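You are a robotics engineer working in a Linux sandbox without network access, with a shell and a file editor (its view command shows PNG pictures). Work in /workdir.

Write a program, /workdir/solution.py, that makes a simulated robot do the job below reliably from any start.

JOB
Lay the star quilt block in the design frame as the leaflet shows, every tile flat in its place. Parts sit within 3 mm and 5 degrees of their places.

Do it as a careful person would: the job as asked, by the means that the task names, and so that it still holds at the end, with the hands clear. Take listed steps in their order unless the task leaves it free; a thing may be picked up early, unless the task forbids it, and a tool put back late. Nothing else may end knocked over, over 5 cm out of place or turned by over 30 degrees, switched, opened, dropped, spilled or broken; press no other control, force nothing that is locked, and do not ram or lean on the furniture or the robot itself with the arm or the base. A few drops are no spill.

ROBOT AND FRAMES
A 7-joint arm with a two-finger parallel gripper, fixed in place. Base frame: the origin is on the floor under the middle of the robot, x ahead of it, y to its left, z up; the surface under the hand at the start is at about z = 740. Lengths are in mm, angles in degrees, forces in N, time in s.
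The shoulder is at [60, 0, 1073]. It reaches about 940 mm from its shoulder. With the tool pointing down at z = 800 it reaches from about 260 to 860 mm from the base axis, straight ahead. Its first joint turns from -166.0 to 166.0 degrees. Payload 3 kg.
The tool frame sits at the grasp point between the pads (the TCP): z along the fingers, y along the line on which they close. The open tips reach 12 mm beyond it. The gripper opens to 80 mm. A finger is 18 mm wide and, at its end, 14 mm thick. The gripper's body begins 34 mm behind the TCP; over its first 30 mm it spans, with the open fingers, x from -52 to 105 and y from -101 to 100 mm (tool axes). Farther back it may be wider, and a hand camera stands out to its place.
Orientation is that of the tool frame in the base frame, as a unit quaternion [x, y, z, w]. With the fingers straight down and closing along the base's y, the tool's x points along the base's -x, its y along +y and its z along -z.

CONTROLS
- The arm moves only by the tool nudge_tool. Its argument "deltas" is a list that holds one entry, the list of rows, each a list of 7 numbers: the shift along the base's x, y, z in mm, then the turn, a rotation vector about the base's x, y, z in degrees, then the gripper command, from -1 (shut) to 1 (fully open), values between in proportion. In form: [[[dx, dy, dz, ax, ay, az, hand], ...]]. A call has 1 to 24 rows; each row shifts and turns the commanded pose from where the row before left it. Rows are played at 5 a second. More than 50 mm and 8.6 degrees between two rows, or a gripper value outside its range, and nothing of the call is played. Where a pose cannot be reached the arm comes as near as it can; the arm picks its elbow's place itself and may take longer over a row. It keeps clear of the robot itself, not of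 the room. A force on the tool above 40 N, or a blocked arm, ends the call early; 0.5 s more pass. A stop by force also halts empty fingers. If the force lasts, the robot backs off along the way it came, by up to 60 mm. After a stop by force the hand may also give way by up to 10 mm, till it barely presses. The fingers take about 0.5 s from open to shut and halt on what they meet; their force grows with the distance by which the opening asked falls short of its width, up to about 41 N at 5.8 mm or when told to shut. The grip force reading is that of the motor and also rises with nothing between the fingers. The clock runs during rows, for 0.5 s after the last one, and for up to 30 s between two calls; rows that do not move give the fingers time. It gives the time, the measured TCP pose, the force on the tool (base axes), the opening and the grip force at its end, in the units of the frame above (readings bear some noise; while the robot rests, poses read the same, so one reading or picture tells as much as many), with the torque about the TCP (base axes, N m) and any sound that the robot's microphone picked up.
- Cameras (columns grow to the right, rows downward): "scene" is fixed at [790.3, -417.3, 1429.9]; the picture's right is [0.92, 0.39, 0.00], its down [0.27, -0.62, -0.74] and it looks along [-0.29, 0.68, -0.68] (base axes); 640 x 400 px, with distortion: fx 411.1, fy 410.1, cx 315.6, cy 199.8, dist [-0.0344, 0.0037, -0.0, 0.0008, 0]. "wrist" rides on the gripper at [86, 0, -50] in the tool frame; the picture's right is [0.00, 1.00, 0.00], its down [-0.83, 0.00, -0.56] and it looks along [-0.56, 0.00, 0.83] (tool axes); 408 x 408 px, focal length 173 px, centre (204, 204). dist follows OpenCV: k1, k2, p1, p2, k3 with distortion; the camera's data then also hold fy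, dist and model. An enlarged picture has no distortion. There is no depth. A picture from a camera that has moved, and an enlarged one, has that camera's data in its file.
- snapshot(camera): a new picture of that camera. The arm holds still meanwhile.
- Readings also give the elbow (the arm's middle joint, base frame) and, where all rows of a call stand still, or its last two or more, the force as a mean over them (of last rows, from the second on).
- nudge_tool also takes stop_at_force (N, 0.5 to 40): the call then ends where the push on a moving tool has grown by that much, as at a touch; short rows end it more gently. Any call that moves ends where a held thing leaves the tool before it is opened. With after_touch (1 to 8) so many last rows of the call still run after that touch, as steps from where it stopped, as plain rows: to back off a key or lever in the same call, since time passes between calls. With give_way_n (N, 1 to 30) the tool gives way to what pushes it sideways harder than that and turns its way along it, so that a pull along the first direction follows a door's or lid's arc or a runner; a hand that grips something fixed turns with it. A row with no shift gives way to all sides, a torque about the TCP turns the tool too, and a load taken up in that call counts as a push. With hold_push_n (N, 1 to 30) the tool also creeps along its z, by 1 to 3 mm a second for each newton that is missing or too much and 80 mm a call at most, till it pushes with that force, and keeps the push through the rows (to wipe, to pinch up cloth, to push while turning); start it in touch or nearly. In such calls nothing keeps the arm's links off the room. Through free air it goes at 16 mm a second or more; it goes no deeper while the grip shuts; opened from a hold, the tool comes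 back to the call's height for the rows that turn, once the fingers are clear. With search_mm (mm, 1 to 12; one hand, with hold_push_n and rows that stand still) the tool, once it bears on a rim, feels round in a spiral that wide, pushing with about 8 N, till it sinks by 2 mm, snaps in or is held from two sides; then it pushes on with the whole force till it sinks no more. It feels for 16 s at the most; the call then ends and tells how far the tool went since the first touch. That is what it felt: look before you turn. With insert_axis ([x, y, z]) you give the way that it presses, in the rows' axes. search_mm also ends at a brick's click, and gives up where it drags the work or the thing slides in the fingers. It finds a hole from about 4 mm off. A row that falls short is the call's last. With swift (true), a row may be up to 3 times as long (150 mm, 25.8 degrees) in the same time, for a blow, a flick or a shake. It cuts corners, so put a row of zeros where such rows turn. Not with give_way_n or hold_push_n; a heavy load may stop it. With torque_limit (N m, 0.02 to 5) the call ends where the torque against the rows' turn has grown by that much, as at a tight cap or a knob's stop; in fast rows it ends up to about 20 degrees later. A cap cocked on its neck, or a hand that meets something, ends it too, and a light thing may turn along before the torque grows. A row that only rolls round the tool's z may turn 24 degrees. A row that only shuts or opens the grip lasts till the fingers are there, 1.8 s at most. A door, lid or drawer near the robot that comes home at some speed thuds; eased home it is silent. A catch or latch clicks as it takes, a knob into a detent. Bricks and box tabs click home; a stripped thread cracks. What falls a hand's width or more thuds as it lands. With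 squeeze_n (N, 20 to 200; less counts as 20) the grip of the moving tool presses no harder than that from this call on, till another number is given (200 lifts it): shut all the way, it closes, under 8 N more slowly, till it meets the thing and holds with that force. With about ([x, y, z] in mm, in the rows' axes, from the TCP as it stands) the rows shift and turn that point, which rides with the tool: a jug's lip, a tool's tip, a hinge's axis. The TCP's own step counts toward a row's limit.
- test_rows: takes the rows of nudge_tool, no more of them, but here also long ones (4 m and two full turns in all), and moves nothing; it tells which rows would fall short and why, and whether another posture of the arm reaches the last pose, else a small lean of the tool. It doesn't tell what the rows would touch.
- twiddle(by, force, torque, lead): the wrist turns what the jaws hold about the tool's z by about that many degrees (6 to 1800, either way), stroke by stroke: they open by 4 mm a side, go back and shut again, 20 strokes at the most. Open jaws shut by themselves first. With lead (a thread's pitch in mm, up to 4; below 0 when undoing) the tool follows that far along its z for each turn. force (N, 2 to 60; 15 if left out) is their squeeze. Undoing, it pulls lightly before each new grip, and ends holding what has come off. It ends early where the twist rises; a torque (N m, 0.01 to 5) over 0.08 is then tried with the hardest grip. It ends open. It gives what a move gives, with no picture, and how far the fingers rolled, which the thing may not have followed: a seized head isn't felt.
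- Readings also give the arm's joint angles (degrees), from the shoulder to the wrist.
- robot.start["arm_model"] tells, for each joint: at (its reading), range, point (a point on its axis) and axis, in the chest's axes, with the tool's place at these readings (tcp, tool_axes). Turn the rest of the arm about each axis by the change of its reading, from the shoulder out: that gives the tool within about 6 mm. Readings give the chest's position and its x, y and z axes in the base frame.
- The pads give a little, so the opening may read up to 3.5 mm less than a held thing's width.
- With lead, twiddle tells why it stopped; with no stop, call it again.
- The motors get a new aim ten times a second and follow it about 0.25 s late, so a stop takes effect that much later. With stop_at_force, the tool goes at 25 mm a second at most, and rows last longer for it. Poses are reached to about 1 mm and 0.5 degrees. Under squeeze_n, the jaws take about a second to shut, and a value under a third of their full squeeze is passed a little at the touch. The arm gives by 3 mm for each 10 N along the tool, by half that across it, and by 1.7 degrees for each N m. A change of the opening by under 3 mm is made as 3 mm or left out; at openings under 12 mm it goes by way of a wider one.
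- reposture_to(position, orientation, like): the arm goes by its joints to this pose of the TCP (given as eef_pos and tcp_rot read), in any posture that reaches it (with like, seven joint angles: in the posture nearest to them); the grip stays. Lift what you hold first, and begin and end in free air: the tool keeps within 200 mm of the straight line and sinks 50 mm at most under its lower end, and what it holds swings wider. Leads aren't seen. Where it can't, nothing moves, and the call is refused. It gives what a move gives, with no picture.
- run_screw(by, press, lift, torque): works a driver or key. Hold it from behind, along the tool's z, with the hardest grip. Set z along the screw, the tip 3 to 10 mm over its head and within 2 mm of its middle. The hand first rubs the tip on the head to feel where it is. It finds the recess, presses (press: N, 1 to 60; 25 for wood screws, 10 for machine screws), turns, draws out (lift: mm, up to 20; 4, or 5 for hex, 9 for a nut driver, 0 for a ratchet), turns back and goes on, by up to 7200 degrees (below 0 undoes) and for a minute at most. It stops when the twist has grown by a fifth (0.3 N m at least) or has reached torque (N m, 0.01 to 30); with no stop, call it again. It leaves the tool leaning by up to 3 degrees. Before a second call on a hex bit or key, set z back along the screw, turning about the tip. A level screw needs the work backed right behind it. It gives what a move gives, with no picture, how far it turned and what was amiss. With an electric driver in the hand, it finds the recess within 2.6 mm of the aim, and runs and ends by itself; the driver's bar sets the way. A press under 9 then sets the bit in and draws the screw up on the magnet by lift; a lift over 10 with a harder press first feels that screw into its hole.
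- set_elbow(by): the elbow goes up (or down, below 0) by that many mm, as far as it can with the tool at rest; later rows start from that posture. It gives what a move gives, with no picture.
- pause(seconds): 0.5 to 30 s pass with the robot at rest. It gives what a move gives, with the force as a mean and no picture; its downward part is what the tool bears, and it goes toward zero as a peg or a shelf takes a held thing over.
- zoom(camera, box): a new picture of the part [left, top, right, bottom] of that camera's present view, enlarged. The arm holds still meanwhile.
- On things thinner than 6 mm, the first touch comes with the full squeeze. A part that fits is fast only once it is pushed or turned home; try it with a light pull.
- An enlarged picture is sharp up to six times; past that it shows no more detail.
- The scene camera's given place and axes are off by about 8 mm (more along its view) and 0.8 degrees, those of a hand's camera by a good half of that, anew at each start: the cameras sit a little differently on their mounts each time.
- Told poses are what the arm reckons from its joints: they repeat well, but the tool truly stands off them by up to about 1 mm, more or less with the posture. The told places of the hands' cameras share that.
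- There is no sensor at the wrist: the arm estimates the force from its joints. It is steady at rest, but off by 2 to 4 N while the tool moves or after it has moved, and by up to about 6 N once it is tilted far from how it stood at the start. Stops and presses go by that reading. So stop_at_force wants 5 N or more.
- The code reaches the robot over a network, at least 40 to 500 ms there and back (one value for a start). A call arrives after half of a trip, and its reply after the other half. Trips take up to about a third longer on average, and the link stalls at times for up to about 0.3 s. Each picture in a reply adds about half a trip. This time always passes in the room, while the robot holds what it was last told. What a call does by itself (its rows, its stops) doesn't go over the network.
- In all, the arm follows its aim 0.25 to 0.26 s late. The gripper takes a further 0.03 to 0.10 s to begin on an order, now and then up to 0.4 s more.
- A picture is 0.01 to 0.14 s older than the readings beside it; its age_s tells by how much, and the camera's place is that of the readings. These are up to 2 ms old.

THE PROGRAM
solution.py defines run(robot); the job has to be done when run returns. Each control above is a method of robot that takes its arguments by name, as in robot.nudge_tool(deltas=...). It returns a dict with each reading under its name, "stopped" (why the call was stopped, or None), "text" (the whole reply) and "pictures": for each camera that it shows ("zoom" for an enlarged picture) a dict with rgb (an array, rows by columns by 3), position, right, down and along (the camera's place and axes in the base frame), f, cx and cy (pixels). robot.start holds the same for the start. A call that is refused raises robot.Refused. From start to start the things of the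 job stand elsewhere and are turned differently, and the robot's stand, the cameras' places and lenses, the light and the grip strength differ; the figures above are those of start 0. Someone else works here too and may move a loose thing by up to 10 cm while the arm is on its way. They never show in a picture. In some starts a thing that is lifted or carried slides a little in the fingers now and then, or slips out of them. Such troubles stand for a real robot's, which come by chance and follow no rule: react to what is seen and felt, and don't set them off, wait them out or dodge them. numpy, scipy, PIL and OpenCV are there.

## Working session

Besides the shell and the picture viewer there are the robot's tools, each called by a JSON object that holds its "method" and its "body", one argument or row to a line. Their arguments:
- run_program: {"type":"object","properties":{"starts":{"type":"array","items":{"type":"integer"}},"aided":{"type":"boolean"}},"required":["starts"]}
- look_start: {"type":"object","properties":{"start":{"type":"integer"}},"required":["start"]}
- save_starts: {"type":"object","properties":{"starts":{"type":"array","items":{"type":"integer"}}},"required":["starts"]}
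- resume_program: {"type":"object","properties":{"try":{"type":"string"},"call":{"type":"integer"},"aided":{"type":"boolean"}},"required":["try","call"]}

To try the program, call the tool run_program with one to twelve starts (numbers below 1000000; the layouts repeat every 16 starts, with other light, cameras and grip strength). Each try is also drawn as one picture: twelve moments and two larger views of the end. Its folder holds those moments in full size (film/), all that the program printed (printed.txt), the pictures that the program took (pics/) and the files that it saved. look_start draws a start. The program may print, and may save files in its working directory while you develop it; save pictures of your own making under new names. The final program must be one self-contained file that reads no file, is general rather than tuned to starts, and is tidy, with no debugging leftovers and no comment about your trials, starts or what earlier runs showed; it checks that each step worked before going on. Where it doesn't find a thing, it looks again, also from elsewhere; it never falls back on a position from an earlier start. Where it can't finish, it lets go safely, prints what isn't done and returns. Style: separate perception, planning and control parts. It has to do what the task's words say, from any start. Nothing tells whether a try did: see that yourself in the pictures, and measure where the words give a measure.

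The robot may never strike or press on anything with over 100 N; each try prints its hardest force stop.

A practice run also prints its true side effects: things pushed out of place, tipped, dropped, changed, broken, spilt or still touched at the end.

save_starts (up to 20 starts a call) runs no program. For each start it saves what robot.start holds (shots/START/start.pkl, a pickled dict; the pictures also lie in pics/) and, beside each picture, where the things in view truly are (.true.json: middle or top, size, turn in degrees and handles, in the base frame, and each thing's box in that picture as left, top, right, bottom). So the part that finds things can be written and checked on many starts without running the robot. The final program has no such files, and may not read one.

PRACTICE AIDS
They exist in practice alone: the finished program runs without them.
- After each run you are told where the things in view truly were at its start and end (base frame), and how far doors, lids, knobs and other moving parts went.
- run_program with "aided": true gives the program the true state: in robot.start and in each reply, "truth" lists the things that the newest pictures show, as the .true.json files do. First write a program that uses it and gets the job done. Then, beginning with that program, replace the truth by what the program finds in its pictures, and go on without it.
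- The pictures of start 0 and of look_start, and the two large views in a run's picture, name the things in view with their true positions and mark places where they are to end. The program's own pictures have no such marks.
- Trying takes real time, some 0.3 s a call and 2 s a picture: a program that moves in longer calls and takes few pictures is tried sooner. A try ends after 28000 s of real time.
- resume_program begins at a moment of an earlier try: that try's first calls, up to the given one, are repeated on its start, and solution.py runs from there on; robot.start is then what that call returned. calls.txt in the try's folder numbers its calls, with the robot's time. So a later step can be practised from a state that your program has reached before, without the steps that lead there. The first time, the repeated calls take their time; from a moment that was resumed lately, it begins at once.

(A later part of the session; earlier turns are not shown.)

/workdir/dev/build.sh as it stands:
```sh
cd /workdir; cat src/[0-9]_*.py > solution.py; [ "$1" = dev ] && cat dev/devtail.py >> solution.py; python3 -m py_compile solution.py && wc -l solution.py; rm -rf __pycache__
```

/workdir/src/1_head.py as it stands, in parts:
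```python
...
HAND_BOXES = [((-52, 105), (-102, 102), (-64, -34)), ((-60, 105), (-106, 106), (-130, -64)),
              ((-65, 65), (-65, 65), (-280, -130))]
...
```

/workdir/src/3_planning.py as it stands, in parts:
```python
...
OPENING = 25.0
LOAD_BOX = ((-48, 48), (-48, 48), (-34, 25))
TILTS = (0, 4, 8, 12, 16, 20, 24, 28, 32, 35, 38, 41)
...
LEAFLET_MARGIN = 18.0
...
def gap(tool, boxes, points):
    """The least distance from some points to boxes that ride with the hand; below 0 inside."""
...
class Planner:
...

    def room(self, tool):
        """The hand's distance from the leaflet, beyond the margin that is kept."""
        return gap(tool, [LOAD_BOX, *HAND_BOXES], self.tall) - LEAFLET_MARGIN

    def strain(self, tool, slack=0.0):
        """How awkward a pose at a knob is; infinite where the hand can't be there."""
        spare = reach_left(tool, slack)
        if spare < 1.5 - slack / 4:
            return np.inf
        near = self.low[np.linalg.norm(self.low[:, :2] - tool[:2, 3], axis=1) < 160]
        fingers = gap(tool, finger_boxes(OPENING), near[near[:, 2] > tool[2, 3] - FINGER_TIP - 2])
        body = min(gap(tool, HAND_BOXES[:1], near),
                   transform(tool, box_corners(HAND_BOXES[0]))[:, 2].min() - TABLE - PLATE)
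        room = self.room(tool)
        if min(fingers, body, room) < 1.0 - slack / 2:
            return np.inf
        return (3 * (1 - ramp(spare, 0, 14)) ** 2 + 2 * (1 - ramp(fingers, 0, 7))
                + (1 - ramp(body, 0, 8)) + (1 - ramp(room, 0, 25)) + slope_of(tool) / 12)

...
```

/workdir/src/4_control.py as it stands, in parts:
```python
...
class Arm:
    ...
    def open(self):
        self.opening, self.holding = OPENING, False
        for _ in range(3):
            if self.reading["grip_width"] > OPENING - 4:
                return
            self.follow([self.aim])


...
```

```bash
cd /workdir; python3 - <<'E'
p='/workdir/src/3_planning.py'; s=open(p).read()
s=s.replace('''    def room(self, tool):
        """The hand's distance from the leaflet, beyond the margin that is kept."""
        return gap(tool, [LOAD_BOX, *HAND_BOXES], self.tall) - LEAFLET_MARGIN
''','''    def room(self, tool, front=LOAD_BOX):
        """The hand's distance from the leaflet, beyond the margin that is kept."""
        return gap(tool, [front, *HAND_BOXES], self.tall) - LEAFLET_MARGIN
''').replace("        room = self.room(tool)\n","        room = self.room(tool, FINGERS_BOX)\n").replace("LOAD_BOX = ((-48, 48), (-48, 48), (-34, 25))","FINGERS_BOX, LOAD_BOX = ((-11, 11), (-36, 36), (-34, 12)), ((-45, 45), (-45, 45), (-34, 25))")
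open(p,'w').write(s)
E
sh dev/build.sh dev; cd dev; python3 t_plan.py | sed -n '2p;4p'
```

```text
1451 solution.py
1 False 8 [] 69 y0/0/11 r12/2/35BAD-1 r0/0/20 r0/0/15 r0/0/28 c0/0/13 c0/0/26 c0/0/14 b24/5/26 b4/1/18 b0/0/29 b0/0/15 1s
3 False 12 [] 166 y0/0/8 r0/0/25 r0/0/11 r0/1/25 r0/0/34 c0/1/17 c0/0/16 c0/0/20 c0/0/30 b0/0/18 b0/0/18 b0/0/11 b0/0/13 1s
```

{"method": "run_program", "body": {
  "starts": [0,6,14,12],
  "aided": true
}}

```text
start 0: the program ran to its end; ended at 269 s after 293 calls; force stops 0; side effects: none; picture: runs/007_start0/film.png
truly, at the start (base frame, mm): design frame middle [483.0, 344.0, 748.0], turned -35.0 degrees; yellow square tile middle [585.0, 99.0, 751.0], turned -154.0 degrees; red triangle tile middle [345.0, 205.0, 751.0], turned 100.0 degrees; red triangle tile middle [672.0, -40.0, 751.0], turned 84.0 degrees; red triangle tile middle [218.0, 518.0, 751.0], turned 45.0 degrees; red triangle tile middle [552.0, -70.0, 751.0], turned 179.0 degrees; cream triangle tile middle [790.0, 199.0, 751.0], turned 167.0 degrees; cream triangle tile middle [412.0, 571.0, 751.0], turned -59.0 degrees; cream triangle tile middle [231.0, 361.0, 751.0], turned -58.0 degrees; cream triangle tile middle [291.0, 560.0, 751.0], turned -145.0 degrees; blue square tile middle [347.0, 450.0, 751.0], turned 143.0 degrees; blue square tile middle [677.0, 286.0, 751.0], turned -80.0 degrees; blue square tile middle [97.0, 572.0, 751.0], turned 111.0 degrees; blue square tile middle [446.0, 104.0, 751.0], turned 22.0 degrees; leaflet middle [707.0, 520.0, 873.0], turned -51.0 degrees
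truly, at the end (base frame, mm): design frame middle [483.0, 344.0, 748.0], turned -35.0 degrees; yellow square tile middle [483.0, 343.0, 761.0], turned -125.0 degrees; red triangle tile middle [532.0, 309.0, 760.0], turned -125.0 degrees; red triangle tile middle [434.0, 378.0, 761.0], turned 55.0 degrees; red triangle tile middle [516.0, 393.0, 760.0], turned -35.0 degrees; red triangle tile middle [449.0, 295.0, 760.0], turned 145.0 degrees; cream triangle tile middle [518.0, 393.0, 761.0], turned 145.0 degrees; cream triangle tile middle [448.0, 295.0, 761.0], turned -35.0 degrees; cream triangle tile middle [531.0, 309.0, 761.0], turned 55.0 degrees; cream triangle tile middle [433.0, 378.0, 760.0], turned -125.0 degrees; blue square tile middle [498.0, 259.0, 761.0], turned 145.0 degrees; blue square tile middle [400.0, 328.0, 761.0], turned -35.0 degrees; blue square tile middle [468.0, 427.0, 761.0], turned 145.0 degrees; blue square tile middle [567.0, 358.0, 761.0], turned -35.0 degrees; leaflet middle [707.0, 520.0, 873.0], turned -51.0 degrees
[ 32  35   3 112  -4  34 -20] 
    frame@275 d [ 0.5  -0.11  0.07 -0.05 -0.03  0.01] 65 1.00 at [484.3  341.57  55.63]
    refit@276 blue sp1.5 d [ 0.25 -0.52  0.55  0.11 -0.01  0.01] 153 1.00 z 749.5 sl 0.1 0.1s | truth off [ 0.6 -1.3  0.5] 0.6 tilt 0
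  #277 262.8 rows 3 d [-81.6 -14.7  47.7] at [484.6, 340.8, 854.2] F [-2.3, 1.2, -3.7] w 25.5 q [ 37  20   1 128  -1  32   1] 
    frame@278 d [ 0.88  0.7   0.29 -0.    0.01  0.  ] 140 0.99 at [484.22 342.69  55.63]
    refit@279 yellow sp1.5 d [-0.72  0.06  1.19 -0.11 -0.26  0.07] 85 0.53 z 750.2 sl 0.3 0.3s | truth off [ 0.8 -0.9  1.2] 0.7 tilt 0
    refit@280 red sp1.5 d [-0.38  0.54  0.46  0.06  0.12 -0.11] 87 0.76 z 749.5 sl 0.1 0.1s | truth off [ 0.3 -1.7  0.5] 0.5 tilt 0
    refit@281 cream sp1.5 d [ 1.07 -0.41  0.58  0.03  0.14 -0.29] 98 0.95 z 749.6 sl 0.1 0.2s | truth off [ 0.5 -1.8  0.6] 0.3 tilt 0
    refit@282 blue sp1.5 d [-0.42  0.24  0.49 -0.08 -0.19  0.1 ] 143 0.97 z 749.5 sl 0.2 0.1s | truth off [ 0.1 -1.1  0.5] 0.7 tilt 0
    refit@283 red sp1.5 d [ 0.63  0.16  0.73  0.11 -0.21  0.22] 82 0.68 z 749.7 sl 0.2 0.2s | truth off [ 1.  -1.4  0.7] 0.9 tilt 0
    refit@284 cream sp1.5 d [-0.21  0.46  0.41  0.01 -0.08  0.19] 105 0.88 z 749.4 sl 0.1 0.2s | truth off [ 2.2 -1.6  0.4] 0.8 tilt 0
    refit@285 blue sp1.5 d [-0.04  0.67  0.37 -0.35  0.33 -0.06] 144 0.90 z 749.4 sl 0.5 0.2s | truth off [ 0.5 -1.5  0.4] 0.6 tilt 0
    refit@286 red sp1.5 d [ 0.27  0.09  0.59 -0.    0.23  0.03] 81 0.75 z 749.6 sl 0.2 0.1s | truth off [ 1.4 -0.2  0.6] 0.7 tilt 0
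    refit@287 cream sp1.5 d [-0.74  1.16  0.77 -0.1  -0.01 -0.  ] 97 0.89 z 749.8 sl 0.1 0.2s | truth off [ 1.6 -0.4  0.8] 0.6 tilt 0
    refit@288 blue sp1.5 d [ 0.81  0.27  0.65  0.28  0.04 -0.03] 160 1.00 z 749.6 sl 0.3 0.1s | truth off [ 1.6 -0.5  0.6] 0.6 tilt 0
    refit@289 red sp1.5 d [-0.88  0.34 -0.23  0.09  0.02  0.09] 85 0.77 z 748.8 sl 0.1 0.1s | truth off [ 1.3 -0.2 -0.2] 0.7 tilt 0
    refit@290 cream sp1.5 d [ 0.48 -0.02  0.84 -0.43  0.02  0.02] 96 1.00 z 749.8 sl 0.4 0.2s | truth off [-0.  -0.2  0.8] 0.6 tilt 0
    refit@291 blue sp1.5 d [-0.12 -0.79  0.85  0.13 -0.06 -0.01] 121 1.00 z 749.9 sl 0.1 0.1s | truth off [ 0.1 -0.2  0.9] 0.6 tilt 0
  #292 267.5 rows 2 d [ 0.   0.  35.2] at [484.4, 341.3, 889.7] F [-2.3, 1.4, -3.0] w 25.5 q [ 37  15   2 128   0  37   0] 
  #293 268.9 rows 4 d [-89.3 -71.9 110.1] at [395.0, 268.8, 999.7] F [-2.2, 0.3, -1.5] w 25.5 q [ 36 -15   2 146   1  48  -1] 
The star quilt block is laid.
real time 868

start 6: the program ran to its end; ended at 436 s after 347 calls; force stops 0; side effects: none; picture: runs/007_start6/film.png
truly, at the start (base frame, mm): design frame middle [613.0, 418.0, 748.0], turned -35.0 degrees; yellow square tile middle [839.0, 290.0, 751.0], turned -4.0 degrees; red triangle tile middle [350.0, 388.0, 751.0], turned 166.0 degrees; red triangle tile middle [819.0, 55.0, 751.0], turned -144.0 degrees; red triangle tile middle [302.0, 726.0, 751.0], turned -161.0 degrees; red triangle tile middle [738.0, 208.0, 751.0], turned 117.0 degrees; cream triangle tile middle [660.0, 117.0, 751.0], turned -62.0 degrees; cream triangle tile middle [513.0, 611.0, 751.0], turned 126.0 degrees; cream triangle tile middle [391.0, 644.0, 751.0], turned 110.0 degrees; cream triangle tile middle [284.0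, 520.0, 751.0], turned 37.0 degrees; blue square tile middle [423.0, 506.0, 751.0], turned 50.0 degrees; blue square tile middle [922.0, 218.0, 751.0], turned 130.0 degrees; blue square tile middle [513.0, 221.0, 751.0], turned -13.0 degrees; blue square tile middle [943.0, 48.0, 751.0], turned -80.0 degrees
truly, at the end (base frame, mm): design frame middle [613.0, 418.0, 748.0], turned -35.0 degrees; yellow square tile middle [612.0, 418.0, 760.0], turned -35.0 degrees; red triangle tile middle [646.0, 467.0, 761.0], turned -35.0 degrees; red triangle tile middle [662.0, 385.0, 760.0], turned -125.0 degrees; red triangle tile middle [578.0, 370.0, 760.0], turned 145.0 degrees; red triangle tile middle [564.0, 453.0, 761.0], turned 55.0 degrees; cream triangle tile middle [578.0, 369.0, 760.0], turned -35.0 degrees; cream triangle tile middle [564.0, 454.0, 761.0], turned -125.0 degrees; cream triangle tile middle [662.0, 385.0, 760.0], turned 55.0 degrees; cream triangle tile middle [648.0, 468.0, 761.0], turned 145.0 degrees; blue square tile middle [598.0, 502.0, 761.0], turned -35.0 degrees; blue square tile middle [529.0, 404.0, 761.0], turned 145.0 degrees; blue square tile middle [697.0, 433.0, 761.0], turned -35.0 degrees; blue square tile middle [627.0, 335.0, 761.0], turned -35.0 degrees
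1 0.2s | truth off [-1.7  0.2  0.2] -0.1 tilt 0
    refit@329 blue sp1.5 d [ 0.83  0.56  0.21 -0.11 -0.11  0.03] 151 1.00 z 749.2 sl 0.2 0.1s | truth off [-1.2  1.1  0.2] 0.1 tilt 0
    refit@330 red sp1.5 d [ 1.63 -0.06  1.6   0.1   0.08 -0.04] 94 0.78 z 750.6 sl 0.1 0.2s | truth off [-1.7  0.4  1.6] 0.0 tilt 0
    refit@331 cream sp1.5 d [-0.6   0.23  0.41  0.02 -0.17 -0.17] 117 0.97 z 749.4 sl 0.2 0.2s | truth off [-1.4  0.8  0.4] -0.1 tilt 0
    refit@332 blue sp1.5 d [ 0.81 -0.33  0.37 -0.05  0.07 -0.01] 160 1.00 z 749.4 sl 0.1 0.2s | truth off [-1.4  0.5  0.4] 0.1 tilt 0
    refit@333 red sp1.5 d [-0.55 -0.83  1.52  0.17 -0.26 -0.11] 73 0.68 z 750.5 sl 0.3 0.2s | truth off [-1.6  0.4  1.5] -0.1 tilt 0
    refit@334 cream sp1.5 d [ 1.14  1.05  0.55 -0.32  0.12 -0.16] 99 0.92 z 749.6 sl 0.3 0.2s | truth off [-1.3  0.4  0.6] -0.1 tilt 0
    refit@335 blue sp1.5 d [-0.5  -0.72  0.67  0.22  0.01 -0.03] 160 1.00 z 749.7 sl 0.2 0.1s | truth off [-0.9  0.8  0.7] 0.0 tilt 0
    refit@336 red sp1.5 d [-0.47  0.16 -0.02  0.07  0.01  0.06] 74 0.67 z 749.0 sl 0.1 0.1s | truth off [-0.6  1.1 -0. ] 0.1 tilt 0
    refit@337 cream sp1.5 d [ 0.01 -0.87  0.5  -0.25  0.07  0.14] 96 1.00 z 749.5 sl 0.3 0.2s | truth off [-1.2  0.5  0.5] 0.2 tilt 0
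    refit@338 blue sp1.5 d [-0.04  1.05  0.39  0.14 -0.09  0.03] 117 1.00 z 749.4 sl 0.2 0.1s | truth off [-1.3  1.3  0.4] 0.1 tilt 0
  #339 425.5 rows 9 d [ 0.2 -0.4  0.1] at [611.5, 418.9, 854.9] F [1.1, 0.6, 2.1] w 24.8 q [ 78  57 -54  90  51  60  44] 
    frame@340 d [ 0.13 -0.2   0.19 -0.04  0.06 -0.03] 136 0.98 at [611.86 418.57  55.03]
    refit@341 red sp1.5 d [ 1.35  0.54  2.08 -0.57  0.24 -0.07] 80 0.67 z 751.1 sl 0.6 0.2s | truth off [-0.9  1.1  2.1] -0.0 tilt 0
    refit@342 red sp1.5 d [ 1.3  -0.36  0.89  0.68  0.52  0.09] 69 0.64 z 749.9 sl 0.9 0.1s | truth off [-1.1  0.5  0.9] 0.1 tilt 0
  #343 431.7 rows 18 d [ 0.3 -0.1  0. ] at [611.6, 418.9, 855.2] F [1.6, 0.8, 0.7] w 24.8 q [ 65  46 -33  91  30  52 -87] 
    frame@344 d [-0.19  0.44  0.18 -0.03 -0.04  0.02] 130 1.00 at [611.38 418.66  55.05]
    refit@345 red sp1.5 d [ 1.04  0.82  0.25  0.11 -0.05 -0.08] 78 0.71 z 749.3 sl 0.1 0.1s | truth off [-1.8  1.   0.3] -0.0 tilt 0
  #346 433.8 rows 2 d [ 0.  0. 35.] at [611.3, 419.3, 890.0] F [0.6, 0.2, 0.5] w 24.8 q [ 65  43 -34  91  28  55 -86] 
  #347 436.1 rows 7 d [-209.2 -158.8  110. ] at [402.4, 259.9, 1000.0] F [1.2, 0.1, 1.1] w 24.8 q [ 82 -21 -45 146 -19  50 -56] 
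The star quilt block is laid.
real time 1333

start 14: the program ran to its end; ended at 1006 s after 588 calls; force stops 0; side effects: none; picture: runs/007_start14/film.png
truly, at the start (base frame, mm): design frame middle [593.0, 527.0, 748.0], turned -48.0 degrees; yellow square tile middle [566.0, 328.0, 751.0], turned -136.0 degrees; red triangle tile middle [326.0, 558.0, 751.0], turned 86.0 degrees; red triangle tile middle [704.0, 188.0, 751.0], turned 125.0 degrees; red triangle tile middle [232.0, 785.0, 751.0], turned -56.0 degrees; red triangle tile middle [813.0, 103.0, 751.0], turned -128.0 degrees; cream triangle tile middle [452.0, 425.0, 751.0], turned 111.0 degrees; cream triangle tile middle [448.0, 801.0, 751.0], turned -20.0 degrees; cream triangle tile middle [368.0, 722.0, 751.0], turned 149.0 degrees; cream triangle tile middle [150.0, 743.0, 751.0], turned -46.0 degrees; blue square tile middle [471.0, 652.0, 751.0], turned 137.0 degrees; blue square tile middle [753.0, 283.0, 751.0], turned -168.0 degrees; blue square tile middle [267.0, 641.0, 751.0], turned -34.0 degrees; blue square tile middle [700.0, 391.0, 751.0], turned -119.0 degrees
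truly, at the end (base frame, mm): design frame middle [593.0, 528.0, 748.0], turned -48.0 degrees; yellow square tile middle [594.0, 528.0, 760.0], turned -138.0 degrees; red triangle tile middle [554.0, 573.0, 760.0], turned 42.0 degrees; red triangle tile middle [549.0, 489.0, 761.0], turned 132.0 degrees; red triangle tile middle [637.0, 568.0, 760.0], turned -48.0 degrees; red triangle tile middle [633.0, 484.0, 760.0], turned -138.0 degrees; cream triangle tile middle [638.0, 570.0, 761.0], turned 132.0 degrees; cream triangle tile middle [548.0, 488.0, 761.0], turned -48.0 degrees; cream triangle tile middle [634.0, 484.0, 760.0], turned 42.0 degrees; cream triangle tile middle [554.0, 573.0, 760.0], turned -139.0 degrees; blue square tile middle [471.0, 652.0, 751.0], turned 137.0 degrees; blue square tile middle [753.0, 283.0, 751.0], turned -168.0 degrees; blue square tile middle [267.0, 641.0, 751.0], turned -34.0 degrees; blue square tile middle [700.0, 391.0, 751.0], turned -119.0 degrees
 [-1.4, -0.8, -0.6] w 24.7 q [ 43   8  59 118  -8  57   6] 
   tiles@570 c(730,722)!!!!!!!! b(265,638) b(468,652) b(701,394) b(756,286) c(868,527)!!!!!!!! 1.5s
   tiles@571 c(730,722)!!!!!!!! b(265,638) b(468,652) b(701,394) b(756,286) c(868,527)!!!!!!!! 1.6s
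   plan none [730.44 721.81 740.     0.    -0.   172.48]
A cream tile needs another go: the hand can't get at it.
   tiles@572 c(730,722)!!!!!!!!! b(265,638) b(468,652) b(701,394) b(756,286) c(868,527)!!!!!!!! 1.6s
  #573 969.5 rows 12 d [ 492.6 -158.2    0.1] at [457.0, 395.4, 1034.5] F [-0.8, -1.2, -0.9] w 24.7 q [ 15   5  31 119  -3  57   2] 
   tiles@574 c(730,722)!!!!!!!!! b(265,638) b(468,652) b(701,394) b(756,286) c(868,527)!!!!!!!! 1.7s
   tiles@575 c(730,722)!!!!!!!!! b(265,638) b(468,652) b(701,394) b(756,286) c(868,527)!!!!!!!! 1.7s
  #576 976.6 rows 7 d [ 143.9 -252.     0.1] at [602.1, 144.4, 1035.1] F [-1.6, 0.2, -2.3] w 24.7 q [  0   4  15 119  -1  57   1] 
   tiles@577 c(730,722)!!!!!!!!! b(265,638) b(468,652) b(701,394) b(756,286) c(868,527)!!!!!!!! 1.5s
   tiles@578 c(730,722)!!!!!!!!! b(265,638) b(468,652) b(701,394) b(756,286) c(868,527)!!!!!!!! 1.7s
  #579 982.6 rows 6 d [   9.3 -242.7   -0. ] at [611.8, -99.6, 1035.2] F [-2.9, 0.1, -1.7] w 24.7 q [-12   4   2 119   0  57   0] 
   tiles@580 c(730,722)!!!!!!!!! b(265,638) b(468,652) b(701,394) b(756,286) c(868,527)!!!!!!!! 1.8s
   tiles@581 c(730,722)!!!!!!!!! b(265,638) b(468,652) b(701,394) b(756,286) c(868,527)!!!!!!!! 1.9s
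  #582 992.1 rows 17 d [-403.6  640.1   -0. ] at [208.5, 541.0, 1034.3] F [-0.9, -0.4, -3.3] w 24.7 q [ 26   7  50 119  -6  57   4] 
   tiles@583 c(730,722)!!!!!!!!! b(265,638) b(468,652) b(701,394) b(756,286) c(868,527)!!!!!!!! 1.9s
   tiles@584 c(730,722)!!!!!!!!! b(265,638) b(468,652) b(701,394) b(756,286) c(868,527)!!!!!!!! 2.0s
  #585 998.7 rows 6 d [-242.3   11.6    0.1] at [-34.2, 552.5, 1035.2] F [0.8, 0.3, -2.3] w 24.7 q [ 41   8  61 119  -9  57   6] 
   tiles@586 c(730,722)!!!!!!!!! b(265,638) b(468,652) b(701,394) b(756,286) c(868,527)!!!!!!!! 1.8s
   tiles@587 c(730,722)!!!!!!!!! b(265,638) b(468,652) b(701,394) b(756,286) c(868,527)!!!!!!!! 2.0s
   plan none [867.54 527.17 742.39  -6.39  46.77 147.9 ]
A cream tile needs another go: the hand can't get at it.
Stopped: a cream tile can't be laid.
  #588 1005.5 rows 3 d [  21.9 -128.2  -35. ] at [-12.3, 425.0, 999.3] F [-3.0, 1.5, -0.9] w 24.7 q [ 46 -23  53 145  24  52 -18] 
Not done: tiles still to lay: blue, blue, blue, cream, blue
real time 2918

start 12: the program ran to its end; ended at 332 s after 307 calls; force stops 0; side effects: none; picture: runs/007_start12/film.png
truly, at the start (base frame, mm): design frame middle [604.0, 275.0, 748.0], turned -48.0 degrees; yellow square tile middle [515.0, 133.0, 751.0], turned -129.0 degrees; red triangle tile middle [397.0, 362.0, 751.0], turned 71.0 degrees; red triangle tile middle [684.0, 129.0, 751.0], turned 141.0 degrees; red triangle tile middle [221.0, 492.0, 751.0], turned -17.0 degrees; red triangle tile middle [860.0, -36.0, 751.0], turned 77.0 degrees; cream triangle tile middle [812.0, 194.0, 751.0], turned -132.0 degrees; cream triangle tile middle [523.0, 520.0, 751.0], turned -124.0 degrees; cream triangle tile middle [426.0, 486.0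, 751.0], turned -171.0 degrees; cream triangle tile middle [490.0, 626.0, 751.0], turned -79.0 degrees; blue square tile middle [212.0, 625.0, 751.0], turned 73.0 degrees; blue square tile middle [754.0, 73.0, 751.0], turned -157.0 degrees; blue square tile middle [315.0, 415.0, 751.0], turned 62.0 degrees; blue square tile middle [896.0, 83.0, 751.0], turned 179.0 degrees
truly, at the end (base frame, mm): design frame middle [604.0, 275.0, 748.0], turned -48.0 degrees; yellow square tile middle [604.0, 274.0, 760.0], turned -138.0 degrees; red triangle tile middle [559.0, 235.0, 760.0], turned 132.0 degrees; red triangle tile middle [643.0, 230.0, 760.0], turned -138.0 degrees; red triangle tile middle [649.0, 314.0, 760.0], turned -48.0 degrees; red triangle tile middle [564.0, 319.0, 760.0], turned 42.0 degrees; cream triangle tile middle [563.0, 319.0, 760.0], turned -138.0 degrees; cream triangle tile middle [650.0, 315.0, 760.0], turned 132.0 degrees; cream triangle tile middle [644.0, 229.0, 760.0], turned 41.0 degrees; cream triangle tile middle [559.0, 234.0, 760.0], turned -48.0 degrees; blue square tile middle [600.0, 190.0, 761.0], turned 42.0 degrees; blue square tile middle [519.0, 278.0, 761.0], turned -138.0 degrees; blue square tile middle [688.0, 270.0, 761.0], turned 42.0 degrees; blue square tile middle [609.0, 359.0, 761.0], turned -138.0 degrees
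4.8 q [ 19  28   8 115  -6  38   4] 
    frame@289 d [ 0.49 -0.02  0.1   0.07 -0.01 -0.19] 140 0.97 at [604.04 273.05  42.28]
    refit@290 yellow sp1.5 d [-0.24 -0.33  1.15  0.17 -0.39  0.17] 117 0.73 z 750.1 sl 0.4 0.2s | truth off [ 0.1 -1.4  1.1] 0.4 tilt 0
    refit@291 red sp1.5 d [-0.02  0.53  0.37 -0.14 -0.3  -0.34] 91 0.81 z 749.4 sl 0.3 0.1s | truth off [-0.6 -1.5  0.4] -0.1 tilt 0
    refit@292 cream sp1.5 d [ 1.2  -0.49  0.97 -0.01  0.27 -0.16] 89 0.93 z 750.0 sl 0.3 0.2s | truth off [-0.6 -1.7  1. ] 0.1 tilt 0
    refit@293 blue sp1.5 d [-0.32 -0.54  0.69  0.02 -0.2  -0.06] 145 1.00 z 749.7 sl 0.2 0.2s | truth off [-0.8 -1.8  0.7] 0.2 tilt 0
    refit@294 red sp1.5 d [ 0.95  0.22  2.21  1.62  1.85 -0.6 ] 83 0.69 z 751.2 sl 2.5 0.2s | truth off [ 0.2 -1.7  2.2] -0.3 tilt 0
    refit@295 cream sp1.5 d [ 0.5  -0.37  0.7   0.16 -0.09 -0.11] 106 0.88 z 749.7 sl 0.2 0.2s | truth off [ 0.4 -2.   0.7] 0.2 tilt 0
    refit@296 blue sp1.5 d [-0.45  0.53  0.55 -0.18 -0.07 -0.07] 160 1.00 z 749.6 sl 0.2 0.2s | truth off [ 0.2 -1.6  0.6] 0.2 tilt 0
    refit@297 red sp1.5 d [ 1.6  -0.05  0.76  0.27  0.01 -0.43] 69 0.65 z 749.8 sl 0.3 0.2s | truth off [ 0.1 -2.1  0.8] -0.2 tilt 0
    refit@298 cream sp1.5 d [-0.26 -0.43  0.24 -0.17  0.01 -0.52] 77 0.71 z 749.2 sl 0.2 0.2s | truth off [ 0.9 -1.2  0.2] 0.8 tilt 0
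    refit@299 blue sp1.5 d [-0.17  0.41  0.14  0.36  0.06 -0.29] 121 0.76 z 749.1 sl 0.4 0.1s | truth off [ 0.4 -1.9  0.1] -0.0 tilt 0
    refit@300 red sp1.5 d [0.57 0.07 0.35 0.13 0.43 0.08] 77 0.70 z 749.4 sl 0.5 0.1s | truth off [-0.4 -1.   0.4] 0.4 tilt 0
    refit@301 cream sp1.5 d [-0.13 -0.5   0.78 -0.46 -0.09  0.19] 97 1.00 z 749.8 sl 0.5 0.2s | truth off [-0.8 -1.3  0.8] 0.5 tilt 0
    refit@302 blue sp1.5 d [-0.17 -0.17  0.23  0.33  0.16  0.05] 96 0.71 z 749.2 sl 0.4 0.1s | truth off [ 0.6 -1.   0.2] 0.3 tilt 0
  #303 328.8 rows 9 d [ 0.5  0.5 -0. ] at [604.3, 273.0, 855.4] F [0.9, 1.0, 0.6] w 24.8 q [ 31  28  -5 114   4  38  68] 
    frame@304 d [-0.24 -0.08  0.17 -0.06 -0.01 -0.05] 148 0.99 at [603.92 272.83  42.23]
    refit@305 red sp1.5 d [ 0.27  0.46  0.23  0.23  0.14 -0.07] 81 0.76 z 749.2 sl 0.3 0.1s | truth off [ 0.3 -2.5  0.2] 0.2 tilt 0
  #306 330.5 rows 2 d [ 0.   0.  34.9] at [603.6, 272.9, 890.0] F [2.2, -0.7, -1.9] w 24.8 q [ 32  24  -5 114   3  42  68] 
  #307 332.2 rows 5 d [-159.7  -80.1  110. ] at [444.2, 193.7, 999.8] F [1.7, 2.0, 0.0] w 24.8 q [ 32 -15  -5 146  -2  48  71] 
The star quilt block is laid.
real time 1033
```

```bash
cd /workdir/runs; grep -n -i "another go\|stopped\|sound" 007_*/printed.txt | cut -c1-260 | head -30; n=$(grep -n "another go" 007_start14/printed.txt | head -1 | cut -d: -f1); sed -n "$((n-32)),$((n+22))p" 007_start14/printed.txt | cut -c1-210
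```

```text
007_start0/printed.txt:126:A cream tile needs another go: the hand can't get at it.
007_start12/printed.txt:217:  #195 217.9 rows 5 d [ -0.1  -0.4 -11.8] at [644.3, 211.9, 774.7] F [1.8, 1.1, 1.0] w 11.9 q [ 32  40 -12 109  15  33  85] stopped in row 5: the force on the tool changed by as much as was asked; the commanded pose now lies on the 
007_start12/printed.txt:218:  #196 219.2 rows 2 d [-0.1 -0.4 -3.6] at [643.8, 211.5, 774.8] F [2.1, 1.3, 1.0] w 11.9 q [ 32  40 -12 109  15  33  85] stopped in row 2: the force on the tool changed by as much as was asked; the commanded pose now lies on the row
007_start12/printed.txt:223:  #201 223.5 rows 5 d [  0.   -0.1 -11.9] at [644.4, 210.9, 775.4] F [-0.7, 3.3, 2.4] w 11.9 q [ 32  40 -12 109  15  33  84] stopped in row 5: the force on the tool changed by as much as was asked; the commanded pose now lies on the
007_start14/printed.txt:55:A red tile needs another go: it does not lie flat in its place.
007_start14/printed.txt:66:  #57 78.4 rows 4 d [  0.    0.1 -19.8] at [612.8, 573.8, 772.0] F [-2.4, 0.3, 2.5] w 25.5 q [  33   74   28   50  -33   59 -138] stopped in row 4: the force on the tool changed by as much as was asked; the commanded pose now lies on
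007_start14/printed.txt:67:  #58 79.8 rows 2 d [-0.1 -0.1 -7.4] at [612.7, 573.4, 772.0] F [-2.2, 1.1, 1.0] w 25.5 q [  33   74   28   50  -33   59 -138] stopped in row 2: the force on the tool changed by as much as was asked; the commanded pose now lies on th
007_start14/printed.txt:68:A red tile needs another go: the fingers met something on their way down.
007_start14/printed.txt:80:  #64 88.0 rows 4 d [  0.    0.1 -19.9] at [613.2, 572.5, 771.9] F [-0.9, 0.7, -0.6] w 25.5 q [  33   74   27   50  -32   59 -138] stopped in row 4: the force on the tool changed by as much as was asked; the commanded pose now lies o
007_start14/printed.txt:81:  #65 89.4 rows 2 d [ 0.   0.1 -7.3] at [613.7, 572.9, 771.9] F [-1.2, 1.2, -0.3] w 25.5 q [  33   74   27   49  -32   59 -139] stopped in row 2: the force on the tool changed by as much as was asked; the commanded pose now lies on t
007_start14/printed.txt:82:A red tile needs another go: the fingers met something on their way down.
007_start14/printed.txt:94:  #71 97.7 rows 4 d [  0.1  -0.  -19.9] at [613.8, 573.4, 772.0] F [-0.4, 1.7, 2.1] w 25.5 q [  33   74   27   49  -32   59 -138] stopped in row 4: the force on the tool changed by as much as was asked; the commanded pose now lies on
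007_start14/printed.txt:95:  #72 99.1 rows 2 d [-0.1 -0.1 -7.4] at [613.3, 573.0, 771.7] F [-1.0, 1.9, 2.3] w 25.5 q [  33   74   27   50  -32   58 -138] stopped in row 2: the force on the tool changed by as much as was asked; the commanded pose now lies on th
007_start14/printed.txt:96:A red tile needs another go: the fingers met something on their way down.
007_start14/printed.txt:108:  #78 107.6 rows 5 d [ -0.1  -0.  -20.2] at [614.2, 573.8, 771.7] F [-1.8, -0.1, 0.7] w 25.5 q [  33   74   27   49  -32   59 -139] stopped in row 5: the force on the tool changed by as much as was asked; the commanded pose now lies
007_start14/printed.txt:109:  #79 109.0 rows 2 d [-0.2 -0.1 -7.1] at [613.6, 573.7, 771.6] F [-2.0, 0.1, -0.3] w 25.5 q [  33   74   27   50  -32   59 -138] stopped in row 2: the force on the tool changed by as much as was asked; the commanded pose now lies on
007_start14/printed.txt:110:A red tile needs another go: the fingers met something on their way down.
007_start14/printed.txt:122:  #85 117.7 rows 5 d [ -0.   0. -20.] at [614.8, 573.2, 771.8] F [-1.4, 1.3, -1.6] w 25.5 q [  33   74   26   50  -32   59 -139] stopped in row 5: the force on the tool changed by as much as was asked; the commanded pose now lies on
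007_start14/printed.txt:123:  #86 119.1 rows 2 d [-0.1 -0.  -7.2] at [614.8, 573.3, 771.8] F [-1.6, 1.1, -2.7] w 25.5 q [  33   74   26   49  -32   59 -139] stopped in row 2: the force on the tool changed by as much as was asked; the commanded pose now lies on
007_start14/printed.txt:124:A red tile needs another go: the fingers met something on their way down.
007_start14/printed.txt:136:  #92 127.4 rows 4 d [  0.2  -0.  -19.9] at [613.9, 573.6, 771.9] F [-0.8, 0.3, 0.4] w 25.5 q [  34   74   26   49  -32   59 -139] stopped in row 4: the force on the tool changed by as much as was asked; the commanded pose now lies 
007_start14/printed.txt:137:  #93 128.8 rows 2 d [ 0.1 -0.1 -7.3] at [614.6, 574.2, 771.8] F [-0.9, 0.1, 0.3] w 25.5 q [  34   74   26   48  -31   59 -139] stopped in row 2: the force on the tool changed by as much as was asked; the commanded pose now lies on 
007_start14/printed.txt:138:A red tile needs another go: the fingers met something on their way down.
007_start14/printed.txt:150:  #99 137.6 rows 4 d [  0.1   0.  -20. ] at [614.6, 573.4, 772.0] F [-2.2, 0.4, 1.3] w 25.5 q [  34   74   26   48  -31   60 -140] stopped in row 4: the force on the tool changed by as much as was asked; the commanded pose now lies 
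007_start14/printed.txt:151:  #100 139.0 rows 2 d [-0.1 -0.  -7.4] at [614.9, 573.3, 771.8] F [-2.4, 0.1, 0.2] w 25.5 q [  34   74   26   48  -31   59 -139] stopped in row 2: the force on the tool changed by as much as was asked; the commanded pose now lies on
007_start14/printed.txt:152:A red tile needs another go: the fingers met something on their way down.
007_start14/printed.txt:164:  #106 147.7 rows 5 d [  0.  -0. -20.] at [614.8, 573.9, 771.9] F [-1.8, 2.8, 0.5] w 25.5 q [  34   74   26   48  -31   59 -139] stopped in row 5: the force on the tool changed by as much as was asked; the commanded pose now lies on
007_start14/printed.txt:165:  #107 149.1 rows 2 d [-0.1 -0.1 -7.3] at [614.9, 572.9, 771.0] F [-0.9, 2.4, -0.1] w 25.5 q [  34   74   26   49  -31   59 -139] stopped in row 2: the force on the tool changed by as much as was asked; the commanded pose now lies o
007_start14/printed.txt:166:A red tile needs another go: the fingers met something on their way down.
007_start14/printed.txt:178:  #113 157.9 rows 5 d [  0.   -0.  -20.1] at [616.2, 569.9, 769.7] F [-1.9, 1.1, 0.7] w 25.5 q [  33   74   26   50  -31   58 -139] stopped in row 5: the force on the tool changed by as much as was asked; the commanded pose now lies
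  #25 36.9 rows 5 d [  0.3  -0.  -23.2] at [593.8, 528.2, 784.1] F [-1.0, 1.4, -0.8] w 11.4 q [ 37  59  11  71 -12  51 -10] 
    refit@27 yellow sp0.25 d [-0.03  0.02 -0.05 -0.08  0.08  0.03] 93 0.86 z 760.5 sl 0.2 0.2s | truth off [-0.8  1.6  0.5] 0.8 tilt 0
    frame@26 d [-0.18  0.05  0.03 -0.06 -0.01 -0.  ] 100 1.00 at [592.94 528.27  42.47]
  #28 39.6 rows 5 d [ -0.1  -0.2 -11.8] at [593.8, 528.0, 773.4] F [-3.6, -1.5, 1.0] w 11.4 q [ 37  60  11  70 -12  50 -10] 
   release; in frame [ 0.1  -0.06  9.88 -0.12  0.09 -0.23]
  #29 40.8 rows 1 d [0. 0. 0.] at [593.9, 528.2, 771.9] F [-1.5, 0.7, -1.5] w 24.4 q [ 37  60  11  70 -12  50 -10] 
  #30 42.0 rows 2 d [ 0.   0.  35.6] at [593.4, 528.0, 806.7] F [-1.5, -0.5, -1.8] w 24.4 q [ 36  56  12  72 -12  52 -10] 
    frame@31 d [-0.07 -0.04  0.13 -0.01  0.01 -0.01] 120 0.98 at [592.92 528.19  42.46]
    refit@32 yellow sp1.5 d [ 0.75  0.44  0.55 -0.05 -0.04  0.03] 140 0.90 z 749.5 sl 0.1 0.2s | truth off [-0.8  1.   0.5] 0.5 tilt 0
   tiles@33 r(212,785) r(335,544) r(723,188) r(812,123) c(129,741) c(428,793) c(380,725) c(467,426) b(265,638) b(468,652) b(701,394) b(756,286) 1.6s
   plan red at [212. 785. -54.] r 799 roll 330 tilt 4 strain 0.4 -> slot 10 [619. 569.] roll 370 strain 0.3 0.1s
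  #34 50.4 rows 22 d [-381.9  256.7   -1.1] at [211.3, 785.3, 807.0] F [-1.6, 0.6, -1.5] w 24.4 q [  62   73   36   50  -41   64 -136] 
    refit@35 red sp4 d [ 0.71 -0.06 -0.28  0.2  -0.08 -1.42] 79 0.75 z 739.7 sl 0.2 0.1s | truth off [-0.7  0.1 -0.3] 0.6 tilt 0
    locate@35 [214.37 788.39 739.72   0.15  -0.17 -55.42] 1.0s
   plan red at [214.37 788.39 -55.42] r 803 roll 330 tilt 4 strain 0.9 -> slot 10 [619. 569.] roll 371 strain 0.3 0.1s
  #36 52.9 rows 1 d [  2.4   3.3 -24.4] at [213.6, 788.5, 783.9] F [-1.7, -0.5, -1.5] w 24.4 q [  64   77   36   44  -41   64 -137] 
  #37 54.7 rows 5 d [  0.1  -0.1 -20.3] at [213.4, 788.8, 762.9] F [-0.7, 2.3, -0.7] w 24.4 q [  65   80   35   41  -41   63 -138] 
  #38 55.9 rows 1 d [0. 0. 0.] at [213.4, 788.8, 762.8] F [-0.7, 2.3, -0.6] w 11.4 q [  65   80   35   41  -41   63 -138] 
    refit@40 red sp1.5 d [ 0.75  0.09  0.   -0.03 -0.02  0.18] 33 0.62 z 739.7 sl 0.2 0.1s | truth off [-1.4  0.4 -0.3] 0.8 tilt 0
  #41 58.0 rows 2 d [ 0.   0.  44.3] at [213.8, 788.6, 806.5] F [-0.8, 0.9, -1.5] w 11.4 q [  63   74   36   47  -41   65 -137] 
  #42 61.0 rows 11 d [ 404.9 -218.9    0.3] at [618.5, 568.9, 806.6] F [-1.5, -1.2, -0.4] w 11.4 q [  27   71   35   53  -37   61 -178] 
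    refit@44 red sp0.25 d [ 0.04 -0.05  0.03 -0.06 -0.05  0.07] 40 0.75 z 783.5 sl 0.1 0.1s | truth off [-1.7 -0.3 -0.5] 0.6 tilt 0
    frame@43 d [ 0.06 -0.31 -0.29  0.06 -0.01  0.09] 105 0.99 at [593.17 528.01  42.56]
  #45 63.8 rows 5 d [  0.2  -0.  -23.4] at [617.6, 569.9, 783.3] F [-1.3, 0.1, -0.1] w 11.4 q [  28   74   35   51  -38   60 -179] 
    refit@47 red sp0.25 d [-0.01  0.01 -0.01 -0.04 -0.03  0.01] 39 0.74 z 760.4 sl 0.1 0.1s | truth off [-1.  -0.4 -0.6] 0.6 tilt 0
    frame@46 d [-0.19  0.01 -0.33  0.06 -0.02 -0.03] 98 0.98 at [593.03 527.89  42.53]
  #48 66.4 rows 5 d [  0.1  -0.3 -11.8] at [618.3, 569.9, 774.1] F [-0.4, 1.5, 4.7] w 11.4 q [  29   75   34   50  -38   59 -179] 
   release; in frame [ 47.82  13.35  11.11   0.29   0.03 -89.97]
  #49 68.0 rows 1 d [0. 0. 0.] at [618.1, 569.9, 774.0] F [-1.7, 0.3, 0.6] w 25.5 q [  29   75   34   50  -38   59 -179] 
  #50 69.2 rows 2 d [ 0.   0.  36.6] at [618.2, 568.8, 807.7] F [-1.1, 0.3, -1.1] w 25.5 q [  27   71   35   54  -37   60 -178] 
    frame@51 d [-0.07 -0.1  -0.46  0.05  0.01  0.  ] 102 1.00 at [593.04 527.76  42.53]
    refit@52 red sp1.5 d [-2.54 -0.61  0.15  0.57  0.62  0.41] 77 0.74 z 749.2 sl 0.8 0.2s | truth off [-1.2 -0.4  0.2] 0.9 tilt 3
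A red tile needs another go: it does not lie flat in its place.
   tiles@53 r(618,571)! r(335,544) r(723,188) r(812,123) c(129,741) c(428,793) c(380,725) c(467,426) b(265,638) b(468,652) b(701,394) b(756,286) 1.5s
   plan red at [617.54 570.54 -47.06] r 797 roll 330 tilt 4 strain 0.4 -> slot 10 [619. 569.] roll 330 strain 0.4 0.1s
  #54 74.1 rows 6 d [-1.3  0.8 -2.3] at [617.8, 570.2, 806.2] F [-0.6, 1.2, -1.4] w 25.5 q [  31   70   29   53  -32   60 -138] 
    refit@55 red sp4 d [ 1.77 -2.76  0.   -0.02  0.1   1.55] 49 0.66 z 742.0 sl 0.1 0.1s | truth off [-6.1  2.5 -7. ] 1.5 tilt 3
    refit@55 red sp4 d [ 1.76 -4.65  0.   -0.03  0.14  1.8 ] 44 0.61 z 750.0 sl 0.1 0.1s | truth off [-1.5  1.2  1. ] 1.8 tilt 3
    refit@55 red sp4 d [ 1.39 -4.41  0.33 -0.15  4.43  1.11] 49 0.66 z 758.3 sl 4.4 0.1s | truth off [ 2.4 -0.3  9.3] 1.1 tilt 3
    refit@55 red sp4 d [ 1.22 -5.38  0.   -0.03  0.14 -4.41] 41 0.61 z 767.0 sl 0.1 0.1s | truth off [ 8.1 -1.2 18. ] 1.6 tilt 3
    locate@55 [612.67 573.37 742.     0.02   0.1  -46.45] 1.0s
   plan red at [612.67 573.37 -46.45] r 796 roll 330 tilt 4 strain 0.4 -> slot 10 [619. 569.] roll 330 strain 0.4 0.1s
  #56 76.7 rows 1 d [ -5.    3.1 -21.9] at [612.1, 572.7, 783.7] F [-0.9, 0.7, -1.6] w 25.5 q [  32   72   28   52  -33   59 -138] 
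  #57 78.4 rows 4 d [  0.    0.1 -19.8] at [612.8, 573.8, 772.0] F [-2.4, 0.3, 2.5] w 25.5 q [  33   74   28   50  -33   59 -138] stopped in row 4: the force on the tool changed by as much as was asked; the com
  #58 79.8 rows 2 d [-0.1 -0.1 -7.4] at [612.7, 573.4, 772.0] F [-2.2, 1.1, 1.0] w 25.5 q [  33   74   28   50  -33   59 -138] stopped in row 2: the force on the tool changed by as much as was asked; the comman
A red tile needs another go: the fingers met something on their way down.
  #59 81.0 rows 2 d [ 0.  0. 35.] at [611.9, 573.2, 806.3] F [-0.5, 1.2, -1.2] w 25.5 q [  32   69   28   53  -33   60 -138] 
   tiles@60 r(613,573)!! r(335,544) r(723,188) r(812,123) c(129,741) c(428,793) c(380,725) c(467,426) b(265,638) b(468,652) b(701,394) b(756,286) 1.5s
   plan red at [612.67 573.37 -46.45] r 796 roll 330 tilt 4 strain 0.4 -> slot 10 [619. 569.] roll 330 strain 0.4 0.1s
  #61 84.0 rows 1 d [-0.  -0.1 -0.3] at [611.8, 573.4, 806.0] F [-0.6, 1.1, -1.2] w 25.5 q [  32   69   28   53  -33   60 -138] 
    refit@62 red sp4 d [ 1.08 -2.24  0.   -0.03  0.17  1.62] 50 0.64 z 742.0 sl 0.2 0.1s | truth off [-5.   2.2 -7. ] 1.6 tilt 3
    refit@62 red sp4 d [ 1.73 -2.78  0.   -0.02  0.14  1.51] 46 0.61 z 750.0 sl 0.1 0.1s | truth off [-1.   1.3  1. ] 1.5 tilt 3
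    refit@62 red sp4 d [ 2.29 -3.26  0.   -0.02  0.14  1.26] 44 0.60 z 758.0 sl 0.1 0.1s | truth off [3.  0.6 9. ] 1.3 tilt 3
    refit@62 red sp4 d [ 2.09 -5.08  0.   -0.02  0.12  1.36] 41 0.58 z 767.0 sl 0.1 0.1s | truth off [ 7.5 -0.5 18. ] 1.4 tilt 3
    locate@62 [613.73 573.07 742.     0.04   0.18 -46.38] 0.9s
```

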